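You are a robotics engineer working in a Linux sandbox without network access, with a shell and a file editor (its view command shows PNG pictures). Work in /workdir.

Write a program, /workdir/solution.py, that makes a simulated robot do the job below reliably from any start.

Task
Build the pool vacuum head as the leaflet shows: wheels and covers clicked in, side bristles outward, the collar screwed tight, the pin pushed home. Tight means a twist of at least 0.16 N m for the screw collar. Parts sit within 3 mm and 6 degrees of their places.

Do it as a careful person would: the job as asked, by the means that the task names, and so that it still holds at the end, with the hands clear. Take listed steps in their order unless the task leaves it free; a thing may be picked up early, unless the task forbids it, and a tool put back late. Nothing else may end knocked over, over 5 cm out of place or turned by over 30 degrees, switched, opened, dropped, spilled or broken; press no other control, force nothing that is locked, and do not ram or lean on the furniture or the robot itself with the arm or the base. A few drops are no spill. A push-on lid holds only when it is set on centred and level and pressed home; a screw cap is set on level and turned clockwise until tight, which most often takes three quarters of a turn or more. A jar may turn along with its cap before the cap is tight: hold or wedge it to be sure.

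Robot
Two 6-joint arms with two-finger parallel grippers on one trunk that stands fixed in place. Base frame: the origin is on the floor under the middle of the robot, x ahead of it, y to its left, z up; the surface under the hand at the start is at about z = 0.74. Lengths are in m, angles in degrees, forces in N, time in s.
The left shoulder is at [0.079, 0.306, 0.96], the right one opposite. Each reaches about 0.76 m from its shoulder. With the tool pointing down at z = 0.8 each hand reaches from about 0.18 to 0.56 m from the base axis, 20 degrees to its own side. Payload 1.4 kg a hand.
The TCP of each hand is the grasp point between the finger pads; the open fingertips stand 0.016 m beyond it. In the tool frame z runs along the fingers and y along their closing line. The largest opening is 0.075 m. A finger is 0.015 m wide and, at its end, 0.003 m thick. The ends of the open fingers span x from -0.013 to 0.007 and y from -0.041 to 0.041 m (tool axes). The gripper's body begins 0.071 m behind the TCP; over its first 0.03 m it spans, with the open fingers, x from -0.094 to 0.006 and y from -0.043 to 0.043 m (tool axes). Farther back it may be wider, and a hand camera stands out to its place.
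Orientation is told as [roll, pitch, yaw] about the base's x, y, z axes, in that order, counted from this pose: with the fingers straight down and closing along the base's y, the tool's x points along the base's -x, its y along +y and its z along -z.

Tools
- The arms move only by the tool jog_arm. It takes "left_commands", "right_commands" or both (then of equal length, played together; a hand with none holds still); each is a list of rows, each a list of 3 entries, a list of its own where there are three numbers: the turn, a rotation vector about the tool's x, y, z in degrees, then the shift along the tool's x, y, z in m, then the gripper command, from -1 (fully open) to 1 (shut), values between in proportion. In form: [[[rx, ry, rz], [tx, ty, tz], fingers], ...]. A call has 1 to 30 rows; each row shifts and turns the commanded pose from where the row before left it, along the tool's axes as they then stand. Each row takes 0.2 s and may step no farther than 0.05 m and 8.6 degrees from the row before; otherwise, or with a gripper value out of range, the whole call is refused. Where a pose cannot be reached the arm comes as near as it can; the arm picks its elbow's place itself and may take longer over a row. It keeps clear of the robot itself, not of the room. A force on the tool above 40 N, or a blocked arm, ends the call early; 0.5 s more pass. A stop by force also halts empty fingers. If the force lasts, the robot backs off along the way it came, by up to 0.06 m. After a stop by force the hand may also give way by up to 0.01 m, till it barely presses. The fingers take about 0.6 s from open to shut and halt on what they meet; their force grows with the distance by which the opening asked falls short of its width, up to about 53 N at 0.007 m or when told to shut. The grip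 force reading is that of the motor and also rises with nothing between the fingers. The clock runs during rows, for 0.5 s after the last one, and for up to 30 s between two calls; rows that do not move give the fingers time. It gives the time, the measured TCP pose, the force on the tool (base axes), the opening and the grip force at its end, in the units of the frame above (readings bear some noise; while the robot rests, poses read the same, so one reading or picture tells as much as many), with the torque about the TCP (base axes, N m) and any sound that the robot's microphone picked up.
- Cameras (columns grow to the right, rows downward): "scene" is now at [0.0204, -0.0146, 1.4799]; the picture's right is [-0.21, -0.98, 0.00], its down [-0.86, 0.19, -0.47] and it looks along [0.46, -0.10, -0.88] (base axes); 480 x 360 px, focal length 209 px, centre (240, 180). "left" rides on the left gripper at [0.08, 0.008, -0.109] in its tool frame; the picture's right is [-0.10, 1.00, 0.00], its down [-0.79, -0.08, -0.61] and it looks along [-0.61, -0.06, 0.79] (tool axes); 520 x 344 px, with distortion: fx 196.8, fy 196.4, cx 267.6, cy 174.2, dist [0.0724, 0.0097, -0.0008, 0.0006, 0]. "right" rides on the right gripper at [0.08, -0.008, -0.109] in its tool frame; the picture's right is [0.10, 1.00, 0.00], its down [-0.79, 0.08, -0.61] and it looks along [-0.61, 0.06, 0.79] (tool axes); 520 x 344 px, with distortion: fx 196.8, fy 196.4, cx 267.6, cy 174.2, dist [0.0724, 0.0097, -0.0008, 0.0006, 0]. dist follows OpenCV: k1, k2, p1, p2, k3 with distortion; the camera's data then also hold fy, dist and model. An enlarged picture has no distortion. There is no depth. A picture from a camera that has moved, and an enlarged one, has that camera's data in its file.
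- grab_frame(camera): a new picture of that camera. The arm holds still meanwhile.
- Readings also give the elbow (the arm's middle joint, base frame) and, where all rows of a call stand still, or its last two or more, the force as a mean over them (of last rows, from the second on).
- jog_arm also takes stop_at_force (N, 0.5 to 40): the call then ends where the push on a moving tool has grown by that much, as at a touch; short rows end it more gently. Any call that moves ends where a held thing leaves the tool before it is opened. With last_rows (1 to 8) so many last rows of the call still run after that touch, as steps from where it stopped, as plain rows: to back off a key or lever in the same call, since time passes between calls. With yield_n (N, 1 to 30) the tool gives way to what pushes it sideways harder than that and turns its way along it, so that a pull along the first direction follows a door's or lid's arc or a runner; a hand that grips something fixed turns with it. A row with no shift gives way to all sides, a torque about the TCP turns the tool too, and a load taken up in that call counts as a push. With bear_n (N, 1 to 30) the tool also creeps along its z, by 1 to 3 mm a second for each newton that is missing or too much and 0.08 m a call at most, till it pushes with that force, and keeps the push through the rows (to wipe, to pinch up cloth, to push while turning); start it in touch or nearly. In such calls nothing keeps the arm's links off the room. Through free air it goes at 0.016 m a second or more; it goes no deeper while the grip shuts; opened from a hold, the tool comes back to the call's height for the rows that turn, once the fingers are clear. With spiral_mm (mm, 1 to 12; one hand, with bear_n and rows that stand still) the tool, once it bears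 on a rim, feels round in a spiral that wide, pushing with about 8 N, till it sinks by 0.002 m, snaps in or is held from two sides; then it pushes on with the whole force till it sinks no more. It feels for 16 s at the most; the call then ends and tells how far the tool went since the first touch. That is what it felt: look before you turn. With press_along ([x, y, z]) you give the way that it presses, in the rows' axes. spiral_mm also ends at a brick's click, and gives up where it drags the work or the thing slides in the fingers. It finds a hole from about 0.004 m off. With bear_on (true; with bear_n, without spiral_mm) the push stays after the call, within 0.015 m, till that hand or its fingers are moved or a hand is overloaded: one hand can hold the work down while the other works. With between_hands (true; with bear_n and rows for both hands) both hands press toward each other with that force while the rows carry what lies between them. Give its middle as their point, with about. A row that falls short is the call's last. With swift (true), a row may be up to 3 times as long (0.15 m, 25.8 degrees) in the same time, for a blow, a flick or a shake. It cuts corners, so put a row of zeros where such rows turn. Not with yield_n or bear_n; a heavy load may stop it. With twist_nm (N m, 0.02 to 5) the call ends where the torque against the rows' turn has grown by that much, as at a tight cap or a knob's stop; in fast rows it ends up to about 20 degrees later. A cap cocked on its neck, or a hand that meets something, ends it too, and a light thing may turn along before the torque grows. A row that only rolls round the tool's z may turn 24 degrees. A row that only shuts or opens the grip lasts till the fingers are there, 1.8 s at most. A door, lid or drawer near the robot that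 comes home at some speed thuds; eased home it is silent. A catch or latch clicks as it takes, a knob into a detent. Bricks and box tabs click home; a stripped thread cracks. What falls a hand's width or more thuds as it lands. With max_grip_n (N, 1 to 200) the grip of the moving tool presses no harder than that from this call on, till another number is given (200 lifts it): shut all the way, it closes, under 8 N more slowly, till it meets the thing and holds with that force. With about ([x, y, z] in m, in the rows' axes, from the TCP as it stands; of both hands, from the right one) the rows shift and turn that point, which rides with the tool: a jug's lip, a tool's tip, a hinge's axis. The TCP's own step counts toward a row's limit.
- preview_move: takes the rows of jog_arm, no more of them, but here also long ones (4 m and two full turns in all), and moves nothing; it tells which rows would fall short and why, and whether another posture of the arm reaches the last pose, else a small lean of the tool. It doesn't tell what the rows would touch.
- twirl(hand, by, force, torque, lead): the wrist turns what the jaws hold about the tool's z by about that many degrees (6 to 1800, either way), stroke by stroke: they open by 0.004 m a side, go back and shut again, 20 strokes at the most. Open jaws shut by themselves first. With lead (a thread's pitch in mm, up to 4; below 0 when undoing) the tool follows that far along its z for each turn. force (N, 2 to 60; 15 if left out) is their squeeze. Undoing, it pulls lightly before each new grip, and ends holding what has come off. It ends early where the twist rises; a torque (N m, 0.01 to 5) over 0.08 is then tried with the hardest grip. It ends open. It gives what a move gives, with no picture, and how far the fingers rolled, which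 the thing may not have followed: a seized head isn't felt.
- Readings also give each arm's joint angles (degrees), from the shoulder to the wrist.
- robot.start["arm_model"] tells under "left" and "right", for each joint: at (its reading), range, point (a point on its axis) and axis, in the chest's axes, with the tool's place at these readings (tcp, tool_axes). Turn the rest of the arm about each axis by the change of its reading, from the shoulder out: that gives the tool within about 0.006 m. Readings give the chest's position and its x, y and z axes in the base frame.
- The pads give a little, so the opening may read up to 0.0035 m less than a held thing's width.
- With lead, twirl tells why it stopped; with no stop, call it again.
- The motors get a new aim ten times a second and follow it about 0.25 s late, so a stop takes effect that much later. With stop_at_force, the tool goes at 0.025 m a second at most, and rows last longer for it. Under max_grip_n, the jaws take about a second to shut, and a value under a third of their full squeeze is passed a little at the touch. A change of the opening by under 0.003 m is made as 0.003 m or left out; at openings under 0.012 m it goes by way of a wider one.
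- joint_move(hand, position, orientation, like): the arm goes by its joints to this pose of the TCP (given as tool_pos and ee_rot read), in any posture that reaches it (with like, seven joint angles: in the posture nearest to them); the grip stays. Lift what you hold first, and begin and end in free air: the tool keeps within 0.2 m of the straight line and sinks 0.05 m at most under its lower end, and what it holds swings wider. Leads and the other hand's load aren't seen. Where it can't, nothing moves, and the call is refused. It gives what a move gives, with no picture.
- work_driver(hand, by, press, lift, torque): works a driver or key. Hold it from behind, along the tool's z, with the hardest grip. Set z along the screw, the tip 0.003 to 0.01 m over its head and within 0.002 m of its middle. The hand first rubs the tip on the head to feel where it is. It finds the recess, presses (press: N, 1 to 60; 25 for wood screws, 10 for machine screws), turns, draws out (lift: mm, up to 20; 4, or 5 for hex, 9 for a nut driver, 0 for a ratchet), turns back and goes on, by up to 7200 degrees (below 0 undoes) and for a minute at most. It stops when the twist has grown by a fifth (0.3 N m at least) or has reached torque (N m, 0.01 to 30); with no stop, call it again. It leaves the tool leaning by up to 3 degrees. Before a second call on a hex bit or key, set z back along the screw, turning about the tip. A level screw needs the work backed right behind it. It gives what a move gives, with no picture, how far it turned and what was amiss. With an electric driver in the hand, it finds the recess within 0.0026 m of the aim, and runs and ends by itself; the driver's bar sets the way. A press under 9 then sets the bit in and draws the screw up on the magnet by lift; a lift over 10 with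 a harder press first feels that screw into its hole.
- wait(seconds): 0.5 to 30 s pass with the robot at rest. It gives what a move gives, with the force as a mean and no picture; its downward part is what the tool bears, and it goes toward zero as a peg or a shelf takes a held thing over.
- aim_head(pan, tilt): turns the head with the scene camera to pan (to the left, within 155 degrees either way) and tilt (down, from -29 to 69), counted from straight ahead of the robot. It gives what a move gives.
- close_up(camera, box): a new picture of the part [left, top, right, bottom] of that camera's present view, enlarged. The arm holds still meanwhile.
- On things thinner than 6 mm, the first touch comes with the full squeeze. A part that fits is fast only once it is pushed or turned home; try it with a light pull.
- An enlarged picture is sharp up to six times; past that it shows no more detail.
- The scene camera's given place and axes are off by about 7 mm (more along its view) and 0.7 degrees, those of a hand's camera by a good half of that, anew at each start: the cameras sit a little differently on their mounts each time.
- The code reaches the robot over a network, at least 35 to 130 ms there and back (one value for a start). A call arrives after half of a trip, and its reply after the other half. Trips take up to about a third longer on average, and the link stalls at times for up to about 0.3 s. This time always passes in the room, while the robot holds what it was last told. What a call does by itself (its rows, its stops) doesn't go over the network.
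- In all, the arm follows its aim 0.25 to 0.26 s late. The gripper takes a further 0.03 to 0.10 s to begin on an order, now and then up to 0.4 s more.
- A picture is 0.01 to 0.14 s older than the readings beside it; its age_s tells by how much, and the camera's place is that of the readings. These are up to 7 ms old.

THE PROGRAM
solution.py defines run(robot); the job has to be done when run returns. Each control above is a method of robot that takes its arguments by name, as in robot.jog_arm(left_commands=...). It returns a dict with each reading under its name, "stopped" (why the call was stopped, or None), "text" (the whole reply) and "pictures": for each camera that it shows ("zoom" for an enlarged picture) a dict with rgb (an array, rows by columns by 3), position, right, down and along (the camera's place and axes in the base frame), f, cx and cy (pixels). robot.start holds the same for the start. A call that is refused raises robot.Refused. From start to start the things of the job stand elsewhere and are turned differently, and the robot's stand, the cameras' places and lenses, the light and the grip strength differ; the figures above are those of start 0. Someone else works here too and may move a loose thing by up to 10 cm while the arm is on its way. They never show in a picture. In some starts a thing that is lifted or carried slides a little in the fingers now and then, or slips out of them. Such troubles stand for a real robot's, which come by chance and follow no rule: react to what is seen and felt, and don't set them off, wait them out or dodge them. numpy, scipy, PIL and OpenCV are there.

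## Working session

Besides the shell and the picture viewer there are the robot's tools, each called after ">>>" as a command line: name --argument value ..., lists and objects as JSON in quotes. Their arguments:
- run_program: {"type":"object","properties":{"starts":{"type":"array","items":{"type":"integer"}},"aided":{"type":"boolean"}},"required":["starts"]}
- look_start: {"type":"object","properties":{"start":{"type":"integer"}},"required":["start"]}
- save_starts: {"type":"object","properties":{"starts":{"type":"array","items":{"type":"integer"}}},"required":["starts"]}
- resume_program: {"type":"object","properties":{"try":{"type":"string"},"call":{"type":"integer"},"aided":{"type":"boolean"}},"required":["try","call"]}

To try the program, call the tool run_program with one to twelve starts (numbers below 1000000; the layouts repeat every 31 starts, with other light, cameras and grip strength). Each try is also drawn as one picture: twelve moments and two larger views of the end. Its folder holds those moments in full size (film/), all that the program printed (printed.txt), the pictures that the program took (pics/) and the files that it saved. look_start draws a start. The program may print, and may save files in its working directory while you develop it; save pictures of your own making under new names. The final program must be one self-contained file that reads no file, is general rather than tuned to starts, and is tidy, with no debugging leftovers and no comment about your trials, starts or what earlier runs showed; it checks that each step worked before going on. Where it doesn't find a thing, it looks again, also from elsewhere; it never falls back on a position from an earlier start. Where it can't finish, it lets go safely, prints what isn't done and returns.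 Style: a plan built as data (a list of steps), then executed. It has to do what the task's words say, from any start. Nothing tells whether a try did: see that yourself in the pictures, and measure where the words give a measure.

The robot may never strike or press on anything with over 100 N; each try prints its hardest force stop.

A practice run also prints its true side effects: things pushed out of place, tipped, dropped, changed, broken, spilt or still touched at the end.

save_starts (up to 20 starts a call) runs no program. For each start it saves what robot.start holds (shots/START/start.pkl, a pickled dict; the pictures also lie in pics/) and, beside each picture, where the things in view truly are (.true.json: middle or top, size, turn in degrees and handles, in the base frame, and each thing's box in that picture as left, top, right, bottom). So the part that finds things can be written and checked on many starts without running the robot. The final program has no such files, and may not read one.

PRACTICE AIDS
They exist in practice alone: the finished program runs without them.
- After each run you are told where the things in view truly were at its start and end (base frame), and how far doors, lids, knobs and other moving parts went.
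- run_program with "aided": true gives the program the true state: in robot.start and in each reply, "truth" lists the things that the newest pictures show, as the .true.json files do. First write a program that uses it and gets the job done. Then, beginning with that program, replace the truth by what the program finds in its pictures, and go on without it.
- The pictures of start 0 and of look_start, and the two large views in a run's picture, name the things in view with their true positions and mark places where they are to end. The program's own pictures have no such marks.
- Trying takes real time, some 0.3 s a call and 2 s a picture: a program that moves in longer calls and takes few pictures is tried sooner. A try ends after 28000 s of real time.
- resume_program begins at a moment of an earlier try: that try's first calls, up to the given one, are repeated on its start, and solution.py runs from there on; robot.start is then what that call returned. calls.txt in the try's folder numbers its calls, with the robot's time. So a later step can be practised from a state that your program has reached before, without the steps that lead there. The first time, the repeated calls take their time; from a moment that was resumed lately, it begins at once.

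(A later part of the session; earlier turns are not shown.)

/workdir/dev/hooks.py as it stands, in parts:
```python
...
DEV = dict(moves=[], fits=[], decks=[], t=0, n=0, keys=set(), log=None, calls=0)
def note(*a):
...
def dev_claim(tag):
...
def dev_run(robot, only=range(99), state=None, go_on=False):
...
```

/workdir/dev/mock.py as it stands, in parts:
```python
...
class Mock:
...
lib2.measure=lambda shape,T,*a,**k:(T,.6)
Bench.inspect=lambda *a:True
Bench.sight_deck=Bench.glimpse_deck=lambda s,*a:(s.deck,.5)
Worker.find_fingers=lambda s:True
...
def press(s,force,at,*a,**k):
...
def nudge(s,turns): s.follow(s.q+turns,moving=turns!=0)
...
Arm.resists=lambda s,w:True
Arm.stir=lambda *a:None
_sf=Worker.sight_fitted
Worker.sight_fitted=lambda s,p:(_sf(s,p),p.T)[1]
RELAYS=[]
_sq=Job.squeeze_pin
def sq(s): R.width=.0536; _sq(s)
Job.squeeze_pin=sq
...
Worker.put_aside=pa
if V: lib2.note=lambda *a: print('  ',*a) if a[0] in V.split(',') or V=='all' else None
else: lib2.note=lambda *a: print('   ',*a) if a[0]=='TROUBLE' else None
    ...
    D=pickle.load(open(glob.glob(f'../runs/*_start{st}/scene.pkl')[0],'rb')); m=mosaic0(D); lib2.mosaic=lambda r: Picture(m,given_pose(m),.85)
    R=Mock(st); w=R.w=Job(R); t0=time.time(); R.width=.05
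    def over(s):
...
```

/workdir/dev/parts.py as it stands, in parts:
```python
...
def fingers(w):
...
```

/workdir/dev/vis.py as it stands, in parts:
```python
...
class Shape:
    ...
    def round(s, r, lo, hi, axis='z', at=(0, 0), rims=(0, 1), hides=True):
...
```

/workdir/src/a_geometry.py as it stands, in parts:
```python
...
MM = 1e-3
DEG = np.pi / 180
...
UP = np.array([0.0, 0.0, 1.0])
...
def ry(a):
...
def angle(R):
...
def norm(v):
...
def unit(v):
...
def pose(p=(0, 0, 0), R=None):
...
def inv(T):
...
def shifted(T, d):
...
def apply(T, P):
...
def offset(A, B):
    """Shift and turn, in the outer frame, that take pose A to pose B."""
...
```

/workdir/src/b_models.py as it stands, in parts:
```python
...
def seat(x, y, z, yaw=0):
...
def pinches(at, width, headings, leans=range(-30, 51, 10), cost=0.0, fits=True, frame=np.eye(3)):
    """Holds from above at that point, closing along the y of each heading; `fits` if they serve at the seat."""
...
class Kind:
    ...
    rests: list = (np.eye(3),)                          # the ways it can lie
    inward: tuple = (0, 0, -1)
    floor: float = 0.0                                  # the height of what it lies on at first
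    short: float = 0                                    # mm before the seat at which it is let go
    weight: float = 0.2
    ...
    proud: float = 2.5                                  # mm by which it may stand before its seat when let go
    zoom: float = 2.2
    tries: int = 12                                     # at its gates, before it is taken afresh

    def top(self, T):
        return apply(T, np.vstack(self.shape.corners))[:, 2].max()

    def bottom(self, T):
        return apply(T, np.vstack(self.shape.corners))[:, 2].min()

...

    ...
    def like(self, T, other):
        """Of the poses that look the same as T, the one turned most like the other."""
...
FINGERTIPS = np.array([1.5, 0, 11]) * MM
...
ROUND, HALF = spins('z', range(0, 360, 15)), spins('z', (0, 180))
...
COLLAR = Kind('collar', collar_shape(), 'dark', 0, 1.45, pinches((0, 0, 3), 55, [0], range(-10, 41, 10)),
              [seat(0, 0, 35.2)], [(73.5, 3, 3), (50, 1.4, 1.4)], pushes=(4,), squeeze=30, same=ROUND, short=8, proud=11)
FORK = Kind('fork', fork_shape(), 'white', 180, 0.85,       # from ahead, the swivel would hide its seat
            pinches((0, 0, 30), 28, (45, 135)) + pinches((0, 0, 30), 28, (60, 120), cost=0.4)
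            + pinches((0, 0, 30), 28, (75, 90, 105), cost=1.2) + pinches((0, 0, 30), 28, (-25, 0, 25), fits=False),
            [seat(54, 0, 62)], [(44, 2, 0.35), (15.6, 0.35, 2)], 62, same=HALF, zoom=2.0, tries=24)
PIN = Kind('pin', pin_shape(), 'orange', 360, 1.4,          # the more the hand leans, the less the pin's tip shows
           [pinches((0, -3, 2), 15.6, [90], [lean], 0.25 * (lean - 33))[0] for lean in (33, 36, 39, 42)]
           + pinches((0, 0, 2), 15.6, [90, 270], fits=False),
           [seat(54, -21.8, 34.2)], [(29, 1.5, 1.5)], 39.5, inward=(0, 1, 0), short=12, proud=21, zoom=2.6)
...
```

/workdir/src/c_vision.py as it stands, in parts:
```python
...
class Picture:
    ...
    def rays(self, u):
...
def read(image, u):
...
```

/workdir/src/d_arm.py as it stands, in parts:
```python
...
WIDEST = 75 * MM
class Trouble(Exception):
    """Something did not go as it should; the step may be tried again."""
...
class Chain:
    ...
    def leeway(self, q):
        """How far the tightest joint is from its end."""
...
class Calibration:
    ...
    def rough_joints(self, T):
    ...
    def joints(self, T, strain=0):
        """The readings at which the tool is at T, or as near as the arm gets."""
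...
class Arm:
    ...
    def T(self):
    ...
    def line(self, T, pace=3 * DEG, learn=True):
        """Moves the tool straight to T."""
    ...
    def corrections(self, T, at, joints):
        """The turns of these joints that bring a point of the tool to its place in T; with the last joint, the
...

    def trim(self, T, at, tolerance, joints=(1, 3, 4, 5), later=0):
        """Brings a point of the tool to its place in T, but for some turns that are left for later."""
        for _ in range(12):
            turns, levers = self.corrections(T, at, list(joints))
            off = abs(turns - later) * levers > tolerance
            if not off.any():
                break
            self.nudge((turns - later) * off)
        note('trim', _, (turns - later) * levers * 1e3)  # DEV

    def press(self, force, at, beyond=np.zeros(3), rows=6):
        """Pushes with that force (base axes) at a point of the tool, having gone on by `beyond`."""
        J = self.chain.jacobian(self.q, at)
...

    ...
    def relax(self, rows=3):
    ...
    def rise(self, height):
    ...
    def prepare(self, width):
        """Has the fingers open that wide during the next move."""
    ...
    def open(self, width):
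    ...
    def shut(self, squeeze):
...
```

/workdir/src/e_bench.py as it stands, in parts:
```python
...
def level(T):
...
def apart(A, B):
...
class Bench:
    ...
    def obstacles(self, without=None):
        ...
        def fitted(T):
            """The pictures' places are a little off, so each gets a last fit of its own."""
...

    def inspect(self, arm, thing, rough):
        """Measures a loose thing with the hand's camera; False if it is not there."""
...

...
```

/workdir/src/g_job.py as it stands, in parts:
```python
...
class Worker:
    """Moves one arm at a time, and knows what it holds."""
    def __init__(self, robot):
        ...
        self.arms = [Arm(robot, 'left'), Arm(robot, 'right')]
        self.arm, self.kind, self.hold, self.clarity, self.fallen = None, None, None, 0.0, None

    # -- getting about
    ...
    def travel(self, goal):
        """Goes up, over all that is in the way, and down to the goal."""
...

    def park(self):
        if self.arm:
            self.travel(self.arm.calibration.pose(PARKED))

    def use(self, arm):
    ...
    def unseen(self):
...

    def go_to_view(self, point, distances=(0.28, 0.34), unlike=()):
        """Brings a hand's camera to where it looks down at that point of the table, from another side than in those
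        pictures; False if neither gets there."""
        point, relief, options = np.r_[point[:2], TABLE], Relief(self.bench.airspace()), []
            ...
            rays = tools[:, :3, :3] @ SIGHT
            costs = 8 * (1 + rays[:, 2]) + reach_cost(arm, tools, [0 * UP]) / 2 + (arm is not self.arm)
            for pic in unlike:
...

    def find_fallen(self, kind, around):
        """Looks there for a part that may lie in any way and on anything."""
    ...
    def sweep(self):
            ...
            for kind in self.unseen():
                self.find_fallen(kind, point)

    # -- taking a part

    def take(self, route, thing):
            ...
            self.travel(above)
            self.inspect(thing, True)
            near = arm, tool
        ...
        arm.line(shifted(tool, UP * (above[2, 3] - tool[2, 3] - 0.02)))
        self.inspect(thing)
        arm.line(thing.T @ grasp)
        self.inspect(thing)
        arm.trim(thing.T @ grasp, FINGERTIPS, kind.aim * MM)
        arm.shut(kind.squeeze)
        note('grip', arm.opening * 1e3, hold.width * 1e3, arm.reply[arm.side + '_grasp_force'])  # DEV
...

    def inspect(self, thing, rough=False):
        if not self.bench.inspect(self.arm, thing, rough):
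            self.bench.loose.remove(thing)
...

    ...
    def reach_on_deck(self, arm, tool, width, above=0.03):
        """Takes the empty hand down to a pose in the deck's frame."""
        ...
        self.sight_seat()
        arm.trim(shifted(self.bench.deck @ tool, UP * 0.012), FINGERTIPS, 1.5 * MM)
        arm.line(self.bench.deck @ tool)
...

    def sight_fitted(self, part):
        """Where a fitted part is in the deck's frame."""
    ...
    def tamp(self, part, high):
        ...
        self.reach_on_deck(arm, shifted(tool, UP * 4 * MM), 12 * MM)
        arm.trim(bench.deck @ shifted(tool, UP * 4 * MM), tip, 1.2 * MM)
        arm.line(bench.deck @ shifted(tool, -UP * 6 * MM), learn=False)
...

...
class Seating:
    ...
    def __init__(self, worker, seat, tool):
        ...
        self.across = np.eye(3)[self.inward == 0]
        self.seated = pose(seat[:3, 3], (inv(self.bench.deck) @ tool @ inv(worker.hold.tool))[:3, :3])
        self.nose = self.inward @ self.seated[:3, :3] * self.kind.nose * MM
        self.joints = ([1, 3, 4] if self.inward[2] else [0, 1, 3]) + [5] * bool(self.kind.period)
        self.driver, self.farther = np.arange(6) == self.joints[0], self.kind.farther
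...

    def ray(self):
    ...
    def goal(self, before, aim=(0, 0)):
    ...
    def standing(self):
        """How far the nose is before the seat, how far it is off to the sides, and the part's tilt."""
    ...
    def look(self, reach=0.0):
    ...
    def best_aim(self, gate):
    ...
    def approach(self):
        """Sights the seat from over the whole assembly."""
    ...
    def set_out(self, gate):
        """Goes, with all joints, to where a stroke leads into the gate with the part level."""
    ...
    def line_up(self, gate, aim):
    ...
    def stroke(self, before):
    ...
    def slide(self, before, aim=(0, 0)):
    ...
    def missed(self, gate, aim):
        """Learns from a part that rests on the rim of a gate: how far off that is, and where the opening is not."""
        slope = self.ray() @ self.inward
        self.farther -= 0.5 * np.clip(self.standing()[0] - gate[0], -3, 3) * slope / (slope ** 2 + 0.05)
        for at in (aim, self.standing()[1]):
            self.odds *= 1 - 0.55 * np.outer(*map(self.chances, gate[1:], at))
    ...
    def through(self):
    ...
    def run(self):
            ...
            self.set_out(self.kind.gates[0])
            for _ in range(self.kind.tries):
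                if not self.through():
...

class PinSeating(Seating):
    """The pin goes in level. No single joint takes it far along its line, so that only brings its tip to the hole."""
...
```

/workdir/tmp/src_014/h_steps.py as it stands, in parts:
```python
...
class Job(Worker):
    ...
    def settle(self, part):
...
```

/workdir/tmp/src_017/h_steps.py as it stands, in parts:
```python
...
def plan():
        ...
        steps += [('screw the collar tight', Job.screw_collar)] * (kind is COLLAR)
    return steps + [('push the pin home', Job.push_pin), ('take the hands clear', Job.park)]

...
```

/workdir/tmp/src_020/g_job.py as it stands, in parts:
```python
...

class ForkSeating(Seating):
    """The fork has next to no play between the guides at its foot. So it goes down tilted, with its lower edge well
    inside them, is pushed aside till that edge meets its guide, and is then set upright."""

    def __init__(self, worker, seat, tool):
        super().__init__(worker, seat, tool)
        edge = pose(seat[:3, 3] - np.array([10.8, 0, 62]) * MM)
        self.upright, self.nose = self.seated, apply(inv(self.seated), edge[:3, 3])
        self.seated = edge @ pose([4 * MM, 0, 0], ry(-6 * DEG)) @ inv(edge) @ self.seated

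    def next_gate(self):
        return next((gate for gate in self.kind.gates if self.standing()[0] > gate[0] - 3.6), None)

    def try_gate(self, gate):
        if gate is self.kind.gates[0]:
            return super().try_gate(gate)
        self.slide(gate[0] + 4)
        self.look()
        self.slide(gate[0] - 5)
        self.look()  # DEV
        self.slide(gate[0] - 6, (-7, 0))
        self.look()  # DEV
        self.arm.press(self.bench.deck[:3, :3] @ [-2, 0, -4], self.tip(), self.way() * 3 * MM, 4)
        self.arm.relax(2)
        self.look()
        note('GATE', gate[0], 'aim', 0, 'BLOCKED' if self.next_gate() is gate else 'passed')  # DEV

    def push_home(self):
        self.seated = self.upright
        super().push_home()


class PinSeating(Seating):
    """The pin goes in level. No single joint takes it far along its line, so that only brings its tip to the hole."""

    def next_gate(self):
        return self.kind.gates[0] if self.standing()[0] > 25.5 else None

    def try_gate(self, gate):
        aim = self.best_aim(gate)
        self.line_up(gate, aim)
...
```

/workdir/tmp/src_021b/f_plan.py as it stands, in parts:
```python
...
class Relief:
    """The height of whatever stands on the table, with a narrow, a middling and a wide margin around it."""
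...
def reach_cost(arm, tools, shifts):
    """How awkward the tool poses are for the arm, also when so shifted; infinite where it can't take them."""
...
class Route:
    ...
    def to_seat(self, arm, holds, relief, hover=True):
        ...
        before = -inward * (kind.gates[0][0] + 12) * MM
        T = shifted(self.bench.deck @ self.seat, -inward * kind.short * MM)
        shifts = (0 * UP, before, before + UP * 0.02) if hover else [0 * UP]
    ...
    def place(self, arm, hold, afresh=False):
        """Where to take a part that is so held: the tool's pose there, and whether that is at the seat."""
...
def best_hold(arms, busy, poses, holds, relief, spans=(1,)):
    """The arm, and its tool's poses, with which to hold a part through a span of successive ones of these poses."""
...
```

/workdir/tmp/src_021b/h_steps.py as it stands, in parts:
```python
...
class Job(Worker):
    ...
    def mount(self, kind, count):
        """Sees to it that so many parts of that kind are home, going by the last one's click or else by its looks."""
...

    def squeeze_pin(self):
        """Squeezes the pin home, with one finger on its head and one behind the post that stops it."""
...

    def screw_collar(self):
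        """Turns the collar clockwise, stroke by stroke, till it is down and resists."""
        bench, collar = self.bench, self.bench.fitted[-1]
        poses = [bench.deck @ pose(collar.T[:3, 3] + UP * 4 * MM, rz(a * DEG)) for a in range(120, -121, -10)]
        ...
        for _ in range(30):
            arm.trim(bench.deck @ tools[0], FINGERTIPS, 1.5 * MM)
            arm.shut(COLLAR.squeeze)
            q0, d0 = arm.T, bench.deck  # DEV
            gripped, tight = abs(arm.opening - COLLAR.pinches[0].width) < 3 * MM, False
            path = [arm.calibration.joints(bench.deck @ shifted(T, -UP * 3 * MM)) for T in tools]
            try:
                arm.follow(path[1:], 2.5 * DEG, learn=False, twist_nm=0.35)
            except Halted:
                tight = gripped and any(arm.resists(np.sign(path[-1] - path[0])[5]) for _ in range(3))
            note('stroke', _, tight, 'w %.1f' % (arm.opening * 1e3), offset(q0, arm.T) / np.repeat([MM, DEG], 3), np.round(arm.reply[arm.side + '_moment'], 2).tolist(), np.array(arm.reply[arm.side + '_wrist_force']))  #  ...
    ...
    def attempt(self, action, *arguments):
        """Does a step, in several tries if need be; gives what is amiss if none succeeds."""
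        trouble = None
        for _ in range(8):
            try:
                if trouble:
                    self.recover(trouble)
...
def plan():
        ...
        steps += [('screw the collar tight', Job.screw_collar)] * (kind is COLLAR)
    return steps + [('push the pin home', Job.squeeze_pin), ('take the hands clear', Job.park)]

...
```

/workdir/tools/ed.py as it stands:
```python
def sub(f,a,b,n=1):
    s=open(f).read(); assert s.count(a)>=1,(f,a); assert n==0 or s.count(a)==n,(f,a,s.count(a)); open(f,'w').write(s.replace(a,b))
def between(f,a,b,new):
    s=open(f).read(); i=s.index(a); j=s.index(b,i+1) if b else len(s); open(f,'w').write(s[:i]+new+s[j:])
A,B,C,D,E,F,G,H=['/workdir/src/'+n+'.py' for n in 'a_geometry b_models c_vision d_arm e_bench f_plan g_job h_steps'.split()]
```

```bash
cd /workdir; cp -r src tmp/src_023; cat > /tmp/e1.py <<'EOF'
from ed import *
between(D,'    def trim(self','    def press(self','''    def trim(self, T, at, tolerance, joints=(1, 3, 4, 5), later=0):
        """Brings a point of the tool to its place in T, but for some turns that are left for later.
        Gives how far off it still is."""
        for left in range(12, -1, -1):
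            turns, levers = self.corrections(T, at, list(joints))
            misses = abs(turns - later) * levers
            if not left or (misses <= tolerance).all():
                note('trim', 12 - left, (turns - later) * levers * 1e3)  # DEV
                return misses.max()
            self.nudge((turns - later) * (misses > tolerance))

''')
sub(G,'''    def park(self):
''','''    def settle(self, tool, tolerance, at=FINGERTIPS):
        """Brings a point of the empty hand exactly to its place."""
        if norm(apply(tool, at) - apply(self.arm.T, at)) > 5 * MM:
            self.arm.line(tool, learn=False)
        if self.arm.trim(tool, at, tolerance * MM) > 5 * MM:
            raise Trouble('something holds the hand back')

    def park(self):
''')
sub(G,'''        self.inspect(thing)
        arm.line(thing.T @ grasp)
        self.inspect(thing)
        arm.trim(thing.T @ grasp, FINGERTIPS, kind.aim * MM)
''','''        if not bench.inspect(arm, thing):
            self.inspect(thing)
            if apart(thing.T @ grasp, tool) > 8 * MM or angle((inv(tool) @ thing.T @ grasp)[:3, :3]) > 15 * DEG:
                raise Trouble(f'the {kind.name} has been moved')
        arm.line(thing.T @ grasp)
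        bench.inspect(arm, thing)
        self.settle(thing.T @ grasp, kind.aim)
''')
sub(G,'''    def inspect(self, thing, rough=False):
        if not self.bench.inspect(self.arm, thing, rough):''','''    def inspect(self, thing):
        if not self.bench.inspect(self.arm, thing, rough=True):''')
sub(G,'self.inspect(thing, True)','self.inspect(thing)',2)
sub(E,'def inspect(self, arm, thing, rough):','def inspect(self, arm, thing, rough=False):')
sub(G,"arm.trim(shifted(self.bench.deck @ tool, UP * 0.012), FINGERTIPS, 1.5 * MM)","self.settle(shifted(self.bench.deck @ tool, UP * 0.012), 1.5)")
sub(G,"arm.trim(bench.deck @ shifted(tool, UP * 4 * MM), tip, 1.2 * MM)","self.settle(bench.deck @ shifted(tool, UP * 4 * MM), 1.2, tip)")
sub(G,'''        slope = self.ray() @ self.inward
        self.farther -= 0.5 * np.clip(self.standing()[0] - gate[0], -3, 3) * slope / (slope ** 2 + 0.05)
''','''        self.farther -= 0.6 * np.clip(self.standing()[0] - gate[0], -3, 3) * (self.ray() @ self.inward)
        self.farther = np.clip(self.farther, self.kind.farther - 4, self.kind.farther + 4)
''')
sub(G,'''        self.arm, self.kind, self.hold, self.clarity, self.fallen = None, None, None, 0.0, None
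''','''        self.arm = self.kind = self.hold = self.fallen = None
        self.clarity, self.vain_sweeps = 0.0, 0
''')
sub(G,'''                self.find_fallen(kind, point)
''','''                self.find_fallen(kind, point)
        self.vain_sweeps += bool(self.unseen())
''')
between(G,'class PinSeating',None,'''class ForkSeating(Seating):
    """The ribs beside the lug have no lead-in. So the fork comes tilted and a little short: its lower edge dips
    between the ribs and is swept against the far one, and then the other edge is clear of the near one."""

    def __init__(self, worker, seat, tool):
        super().__init__(worker, seat, tool)
        self.upright, foot = self.seated, pose(apply(self.seated, self.nose))
        self.seated = shifted(foot @ pose(R=ry(7 * DEG)) @ inv(foot) @ self.upright, [-2.5 * MM, 0, 0])

    def insist(self):
        if self.next_gate() is self.kind.gates[0]:
            return super().insist()
        before = self.standing()[0]
        self.slide(before - 1.5, (9, 0))
        self.look()  # DEV
        self.slide(before - 9, (6, 0))

    def push_home(self):
        self.seated = self.upright
        self.slide(3)
        self.look()  # DEV
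        super().push_home()


class PinSeating(Seating):
    """The pin goes in level. No single joint takes it far along its line, so that only brings its tip to the hole."""

    def next_gate(self):
        return self.kind.gates[0] if self.standing()[0] > 26 else None

    def try_gate(self, gate):
        aim = self.best_aim(gate)
        self.line_up(gate, aim)
        self.look()
        self.line_up(gate, aim)
        self.stroke(gate[0] - 2)
        self.look()  # DEV
        self.slide(19)
        self.look()
        note('GATE', gate[0], 'aim', aim, 'BLOCKED' if self.next_gate() else 'passed')  # DEV
        if self.next_gate():
            self.missed(gate, aim)
            self.set_out(gate)

    def push_home(self):
        """Held lightly, the pin follows its holes and does not jam."""
        self.arm.shut(8)
        for beyond in (0, 4, 8):
            if self.standing()[0] > self.kind.short:
                self.slide(5 - beyond)
                self.look()
                note('light', beyond, self.arm.reply[self.arm.side + '_grasp_force'])  # DEV


SEATINGS = {FORK: ForkSeating, PIN: PinSeating}
''')
sub(B,"[seat(54, 0, 62)], [(44, 2, 0.35), (15.6, 0.35, 2)], 62, same=HALF, zoom=2.0, tries=24)","[seat(54, 0, 62)], [(45.2, 2, 0.35), (14.5, 1.5, 3)], 62, same=HALF, zoom=2.0)")
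sub(B,"    tries: int = 12                                     # at its gates, before it is taken afresh\n","")
sub(G,"for _ in range(self.kind.tries):","for _ in range(12):")
between(B,"           [pinches((0, -3, 2)","PARTS =","""           [pinches((0, -3, 2), 15.6, [90], [lean], 0.25 * (lean - 36))[0] for lean in (36, 39, 42)]
           + pinches((0, 0, 2), 15.6, [90, 270], fits=False),
           [seat(54, -21.8, 34.2)], [(29, 1.5, 1.5)], 39.5, inward=(0, 1, 0), short=12, proud=21, farther=2.5, zoom=2.6)
""")
between(H,'    def squeeze_pin(self)','    def screw_collar','''    def last_fitted(self, kind):
        """The part that was fitted last; it is fitted anew if it has come off."""
        if self.bench.fitted[-1].kind is not kind:
            self.mount(kind, 1)
        return self.bench.fitted[-1]

    def poke_pin(self, pin, short):
        """Pushes the pin on with the backs of the shut fingers."""
        bench, way = self.bench, np.array(PIN.inward)
        holds = pinches((0, -16.7, -1.5), 0, [90], (39, 42, 45))
        behind = shifted(pin.T, -way * (short + 8 * MM))
        arm, (tool,) = best_hold(self.arms, self.arm, [bench.deck @ behind], holds, Relief(bench.obstacles(pin)))
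        tool = inv(bench.deck) @ tool
        self.reach_on_deck(arm, tool, 0)
        with suppress(Halted):
            arm.line(bench.deck @ shifted(tool, way * (short + 12 * MM)), 1.5 * DEG, learn=False)
            note('poke', offset(tool, inv(bench.deck) @ arm.T)[:3] / MM - way * (short / MM + 8))  # DEV
            arm.press(bench.deck[:3, :3] @ way * 3, FINGERTIPS)
            note('poke press', offset(tool, inv(bench.deck) @ arm.T)[:3] / MM - way * (short / MM + 8))  # DEV
        arm.relax()
        arm.line(bench.deck @ tool)
        arm.rise(0.04)

    def squeeze_pin(self, short):
        """Squeezes the pin on, with one finger on its head and one behind the post that stops it."""
        bench = self.bench
        grip = pinches((55, -4.6 - short / MM / 2, 42), 61, [0], [39])[0].tool
        arm = min(self.arms, key=lambda a: reach_cost(a, (bench.deck @ grip)[None], [0 * UP])[0] + (a is not self.arm))
        self.use(arm)
        arm.prepare(WIDEST)
        self.travel(shifted(bench.deck @ grip, UP * 0.04))
        for height in (0.012, 0):
            arm.line(shifted(bench.deck @ grip, UP * height))
            self.settle(shifted(bench.deck @ grip, UP * height), 1)
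        note('squeeze at', offset(grip, inv(bench.deck) @ arm.T) / np.repeat([MM, DEG], 3), np.array(arm.reply[arm.side + '_wrist_force']))  # DEV
        for force in (10, 25):
            arm.shut(force)
            note('squeeze', force, 'w %.1f' % (arm.opening * 1e3), arm.reply[arm.side + '_grasp_force'])  # DEV
        arm.open(arm.opening + 7 * MM)
        arm.rise(0.04)

    def push_pin(self):
        """Pushes the pin till it is seen to be home. If it sticks, the deck would slide, so then it is squeezed."""
        pin = self.last_fitted(PIN)
        for tries in range(7):
            self.go_to_view((self.bench.deck @ pin.T)[:3, 3] - [0, 0.02, 0], (0.22, 0.26))
            short = (pin.T - self.sight_fitted(pin))[1, 3]
            if short < 1.2 * MM:
                return
            if tries % 3 == 2 and short < 14 * MM:
                self.squeeze_pin(short)
            else:
                self.poke_pin(pin, short)
        raise Trouble('the pin does not go home')

''')
sub(H,"bench, collar = self.bench, self.bench.fitted[-1]","bench, collar = self.bench, self.last_fitted(COLLAR)")
sub(H,'''            arm.trim(bench.deck @ tools[0], FINGERTIPS, 1.5 * MM)
            arm.shut(COLLAR.squeeze)
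            q0, d0 = arm.T, bench.deck  # DEV
            gripped, tight = abs(arm.opening - COLLAR.pinches[0].width) < 3 * MM, False
            path = [arm.calibration.joints(bench.deck @ shifted(T, -UP * 3 * MM)) for T in tools]
''','''            self.settle(bench.deck @ tools[0], 1.5)
            arm.shut(COLLAR.squeeze)
            q0, d0 = arm.T, bench.deck  # DEV
            if abs(arm.opening - COLLAR.pinches[0].width) > 3 * MM:
                arm.open(width)
                raise Trouble('the fingers did not shut on the collar as they should')
            path, tight = [arm.calibration.joints(bench.deck @ shifted(T, -UP * 3 * MM)) for T in tools], False
''')
sub(H,"tight = gripped and any(","tight = any(")
sub(H,"Job.squeeze_pin)","Job.push_pin)")
sub(H,'''        trouble = None
        for _ in range(8):
            try:
''','''        trouble, self.vain_sweeps = None, 0
        for _ in range(10):
            if self.vain_sweeps > 2:
                break
            try:
''')
EOF
cd tools; PYTHONPATH=. python /tmp/e1.py; cd ../dev; cat lib2.py | head -40
python - <<'EOF'
s=open('mock.py').read()
s=s.replace("Bench.inspect=lambda *a:True","Bench.inspect=lambda *a,**k:True").replace("lambda s,*a:(s.deck,.5)","lambda s,*a,**k:(s.deck,.5)").replace("Arm.stir=lambda *a:None\n","")
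s=s.replace("Worker.sight_fitted=lambda s,p:(_sf(s,p),p.T)[1]","PINS=[]\nWorker.sight_fitted=lambda s,p:(_sf(s,p),shifted(p.T,[0,-PINS.pop(0)*MM,0]) if p.kind is PIN and PINS else p.T)[1]")
s=s.replace("def sq(s): R.width=.0536; _sq(s)","def sq(s,*a): R.width=.0536; _sq(s,*a)")
s=s.replace("R=Mock(st); w=","PINS[:]=[12,12,9,9,0]; R=Mock(st); w=")
open('mock.py','w').write(s)
EOF
```

```text
import os,pickle,glob,sys,time
_d=os.path.dirname(os.path.abspath(__file__))
for _f in sorted(glob.glob(os.path.join(_d,'../src/*.py'))): exec(compile(open(_f).read(),_f,'exec'))
exec(open(os.path.join(_d,'draw.py')).read())
def dev_reply(*a): pass
dev_views=dev_kick=dev_move=dev_fit=dev_deck=note=dev_reply
np.set_printoptions(precision=2,suppress=True,linewidth=200)
def mosaic0(D):
    t=D['tiles']; w=D['wide']; out=[]
    for k,z in enumerate(t):
        x,y=k%4*120,100+k//4*90; a=w['rgb'][y:y+90,x:x+120].astype(np.float32); b=cv2.resize(z['rgb'],(120,90),interpolation=cv2.INTER_AREA).astype(np.float32)
        out.append(np.clip(z['rgb']*np.median((a+5)/(b+5),(0,1)),0,255).astype(np.uint8))
    return dict(t[0],rgb=np.vstack([np.hstack(out[:4]),np.hstack(out[4:])]))
KINDS={k.name:k for k in PARTS+[TRAY,STAND]}
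def unpic(p):
    return Picture(dict(rgb=cv2.imdecode(p['jpg'],1),f=p['f'],cx=p['c'][0]+.5,cy=p['c'][1]+.5),p['cam'],p.get('d',.2))
def undeck(d):
    B=Bench(None); B.deck=d['deck'].copy(); B.fitted=[Thing(KINDS[n],T) for n,T in d['fitted']]
    return B,[unpic(p) for p in d['pics']],[(hand_shape(d['w']),d['tool'])]+[(KINDS[n].shape,T) for n,T in d['held']]
def over(pic,shape,T,others,txt='',col=(255,0,0),im=None):
    im=pic.rgb.copy() if im is None else im
    for p in visible(shape,T,pic,others,5)[1]: cv2.circle(im,tuple(np.round(p*16).astype(int)),8,col,-1,cv2.LINE_AA,4)
    cv2.putText(im,txt,(3,14),0,.5,(0,255,0),1); return im
def sheet(ims,cols,f='/workdir/tmp/m.png'):
    ims=list(ims)+[np.zeros_like(ims[0])]*(-len(ims)%cols)
    cv2.imwrite(f,np.vstack([np.hstack(ims[i:i+cols]) for i in range(0,len(ims),cols)])[...,::-1])
U=np.repeat([MM,DEG],3)
```

```bash
cd /workdir; cat > /tmp/e2.py <<'EOF'
from ed import *
sub(G,'''    def go_to_view(self, point, distances=(0.28, 0.34), unlike=()):
        """Brings a hand's camera to where it looks down at that point of the table, from another side than in those
        pictures; False if neither gets there."""''','''    def go_to_view(self, point, distances=(0.28, 0.34), unlike=(), along=-UP):
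        """Brings a hand's camera to where it looks at that point of the table, about along that way and from another
        side than in those pictures; False if neither gets there."""''')
sub(G,"8 * (1 + rays[:, 2])","8 * (1 - rays @ along)")
sub(H,"self.go_to_view((self.bench.deck @ pin.T)[:3, 3] - [0, 0.02, 0], (0.22, 0.26))","self.go_to_view((self.bench.deck @ pin.T)[:3, 3], (0.22, 0.26, 0.3), along=unit([0, 0.4, -1]))")
EOF
cd tools; PYTHONPATH=. python /tmp/e2.py; cd ../dev
python - <<'EOF'
s=open('mock.py').read()
s=s.replace("if V: lib2.note=","""_fi=ForkSeating.__init__
def fi(s,*a):
    _fi(s,*a); RELAYS.append('fork-leeway'+str([int(s.arm.chain.leeway(s.arm.calibration.rough_joints(s.goal(b)))/DEG) for b in (60,14,3)]))
ForkSeating.__init__=fi
_gv=Worker.go_to_view
def gv(s,p,*a,**k):
    r=_gv(s,p,*a,**k)
    if 'along' in k and len(PINS)==4: RELAYS.append('pinview%s'%np.round((s.arm.T@s.arm.mount)[:3,3]*1e3-p*1e3).astype(int).tolist())
    return r
Worker.go_to_view=gv
if V: lib2.note=""")
open('mock.py','w').write(s)
EOF
export OMP_NUM_THREADS=1; (python mock.py 31 32 33 34 35 36 37 38 39 40 > ../tmp/mock1.txt 2>&1 &) ; timeout 570 python mock.py 41 42 43 44 45 46 47 48 49 50 > ../tmp/mock2.txt 2>&1; cat ../tmp/mock1.txt ../tmp/mock2.txt | cut -c1-220
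```

```text
31 missing ['pin'] 31 calls 542 time 1421 cpu 53 relays wheel wheel wheel cover fork-leeway[17, 26, 28] pin pinview[8, -128, 221]
32 missing [] 32 calls 475 time 1231 cpu 36 relays fork-leeway[10, 20, 22] pin pinview[8, -129, 221]
33 missing [] 33 calls 504 time 1324 cpu 48 relays wheel cover fork-leeway[13, 23, 25] pin pinview[8, -128, 221]
34 missing ['brush'] 34 calls 513 time 1352 cpu 39 relays weight brush brush fork-leeway[-2, 14, 17] pinview[9, -143, 214]
35 missing [] 35 calls 539 time 1399 cpu 52 relays wheel wheel brush brush fork ASIDE(372,-598) fork-leeway[-5, 9, 13] pinview[9, -143, 214]
36 missing [] 36 calls 520 time 1339 cpu 31 relays brush fork ASIDE(612,-418) brush fork-leeway[-3, 12, 15] pinview[10, -143, 214]
37 missing [] 37 calls 503 time 1336 cpu 37 relays cover brush fork-leeway[0, 16, 19] pin pinview[10, -142, 214]
38 missing [] 38 calls 487 time 1246 cpu 33 relays brush fork-leeway[-4, 10, 13] pinview[10, -143, 214]
39 missing [] 39 calls 514 time 1341 cpu 44 relays PULL-weight cover brush fork-leeway[19, 29, 31] pin pinview[10, -142, 214]
40 missing [] 40 calls 499 time 1300 cpu 37 relays brush fork-leeway[11, 24, 26] pin pinview[10, -143, 213]
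41 missing [] 41 calls 561 time 1472 cpu 63 relays wheel wheel wheel weight PULL-cover brush fork-leeway[20, 30, 32] pin pinview[8, -128, 221]
42 missing ['fork'] 42 calls 481 time 1252 cpu 34 relays weight fork-leeway[19, 29, 31] pinview[10, -143, 214]
43 missing [] 43 calls 511 time 1338 cpu 48 relays wheel wheel weight fork-leeway[9, 19, 21] pin pinview[8, -128, 221]
44 missing [] 44 calls 479 time 1242 cpu 36 relays fork-leeway[1, 14, 16] pin pinview[8, -128, 221]
45 missing [] 45 calls 529 time 1377 cpu 47 relays wheel wheel weight weight cover fork-leeway[8, 19, 21] pinview[8, -128, 221]
46 missing [] 46 calls 457 time 1201 cpu 32 relays fork-leeway[14, 23, 25] pinview[8, -129, 221]
47 missing [] 47 calls 509 time 1344 cpu 44 relays brush fork fork-leeway[10, 20, 22] PULL-pin pinview[10, -143, 214]
48 missing [] 48 calls 484 time 1260 cpu 39 relays wheel fork-leeway[20, 30, 32] pinview[10, -142, 214]
49 missing [] 49 calls 525 time 1376 cpu 46 relays fork ASIDE(540,-454) brush fork-leeway[5, 20, 22] pin pinview[9, -142, 214]
50 missing [] 50 calls 546 time 1455 cpu 61 relays wheel wheel weight fork ASIDE(300,-84) fork-leeway[2, 18, 21] PULL-pin PULL-pin pinview[-28, -140, 214]
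```

```bash
cd /workdir; cat > /tmp/e3.py <<'EOF'
from ed import *
sub(B,'''    zoom: float = 2.2
''','''    zoom: float = 2.2
    tilt: float = 0                                     # degrees by which it leans ahead on its way into the seat

    def entering(self, seat):
        pivot = UP * (20 - self.nose) * MM
        return seat @ pose(pivot, ry(self.tilt * DEG)) @ pose(-pivot)
''')
sub(B,"62, same=HALF, zoom=2.0)","62, same=HALF, zoom=2.0, tilt=7)")
sub(F,"T = shifted(self.bench.deck @ self.seat, -inward","T = shifted(self.bench.deck @ kind.entering(self.seat), -inward")
sub(G,'''        self.seated = pose(seat[:3, 3], (inv(self.bench.deck) @ tool @ inv(worker.hold.tool))[:3, :3])
        self.nose = self.inward @ self.seated[:3, :3] * self.kind.nose * MM
''','''        self.seated = inv(self.bench.deck) @ tool @ inv(worker.hold.tool)
        self.seated[:3, 3] = self.kind.entering(seat)[:3, 3]
        self.nose = self.inward * self.kind.nose * MM
''')
between(G,'''    def __init__(self, worker, seat, tool):
        super().__init__''','    def insist(self)','')
sub(G,"self.seated = self.upright","self.seated = self.kind.like(self.kind.seats[0], self.seated)")
EOF
cd tools; PYTHONPATH=. python /tmp/e3.py; cd ../dev; export OMP_NUM_THREADS=1; (python mock.py 34 35 37 > ../tmp/mock1.txt 2>&1 &) ; timeout 570 python mock.py 36 38 44 50 > ../tmp/mock2.txt 2>&1; cat ../tmp/mock1.txt ../tmp/mock2.txt | cut -c1-220
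```

```text
34 missing ['brush'] 34 calls 511 time 1347 cpu 38 relays weight brush brush fork-leeway[32, 41, 42] pinview[9, -143, 214]
35 missing [] 35 calls 536 time 1396 cpu 51 relays wheel wheel brush brush fork ASIDE(372,-598) fork-leeway[28, 37, 39] pinview[9, -143, 214]
37 missing [] 37 calls 503 time 1334 cpu 38 relays cover brush fork-leeway[35, 42, 44] pin pinview[10, -142, 214]
36 missing [] 36 calls 518 time 1335 cpu 43 relays brush fork ASIDE(612,-418) brush fork-leeway[31, 39, 41] pinview[10, -143, 214]
38 missing [] 38 calls 485 time 1239 cpu 32 relays brush fork-leeway[29, 38, 40] pinview[10, -143, 214]
44 missing [] 44 calls 478 time 1240 cpu 35 relays fork-leeway[24, 34, 36] pin pinview[9, -128, 222]
50 missing [] 50 calls 544 time 1449 cpu 56 relays wheel wheel weight fork ASIDE(300,-84) fork-leeway[31, 41, 43] PULL-pin PULL-pin pinview[-28, -140, 214]
```

```bash
cd /workdir; cat > dev/x24.py <<'EOF'
class Trials:
    def __init__(s, w, seat, tool): s.all = [{FORK: ForkSeating, PIN: PinSeating}[w.kind](w, seat, tool) for _ in range(4 if w.kind is FORK else 3)]
    def run(s):
        for trial, self in enumerate(s.all[:-1]):
            note('TRIAL', self.kind.name, trial); d0 = self.bench.deck; out = []; t0 = DEV['t']
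            if self.kind is FORK or not trial: self.approach()
            self.set_out(self.kind.gates[0])
            for _ in range(6):
                if self.through(): break
                gate = self.next_gate(); self.try_gate(gate); out.append(int(gate[0]))
            if self.through(): self.push_home(); self.arm.relax(); self.look()
            note('RESULT', self.kind.name, out, '%.1f' % self.standing()[0], self.standing()[1], 'deck', offset(d0, self.bench.deck)[[0, 1, 5]] / [MM, MM, DEG], int(DEV['t'] - t0))
            if self.kind is FORK: self.slide(15); self.arm.rise(0.045)
            else: self.arm.shut(50); self.slide(25); self.slide(42); self.look()
        s.all[-1].run()
def run(robot):
    k = dev_claim('x24'); SEATINGS[FORK] = SEATINGS[PIN] = Trials
    if k % 3 == 2:
        poke = Job.poke_pin
        def first(w, pin, short):
            Job.poke_pin = poke; note('SQUEEZE FIRST')
            w.squeeze_pin(short) if short < 14 * MM else poke(w, pin, short)
        Job.poke_pin = first
    dev_run(robot, [0, 5, 6, 7, 8, 16, 19, 20, 21, 22], go_on=True)
EOF
rm -f /tmp/claim_x24_*; python tools/build.py dev/x24.py
```

```text
2648 lines
```

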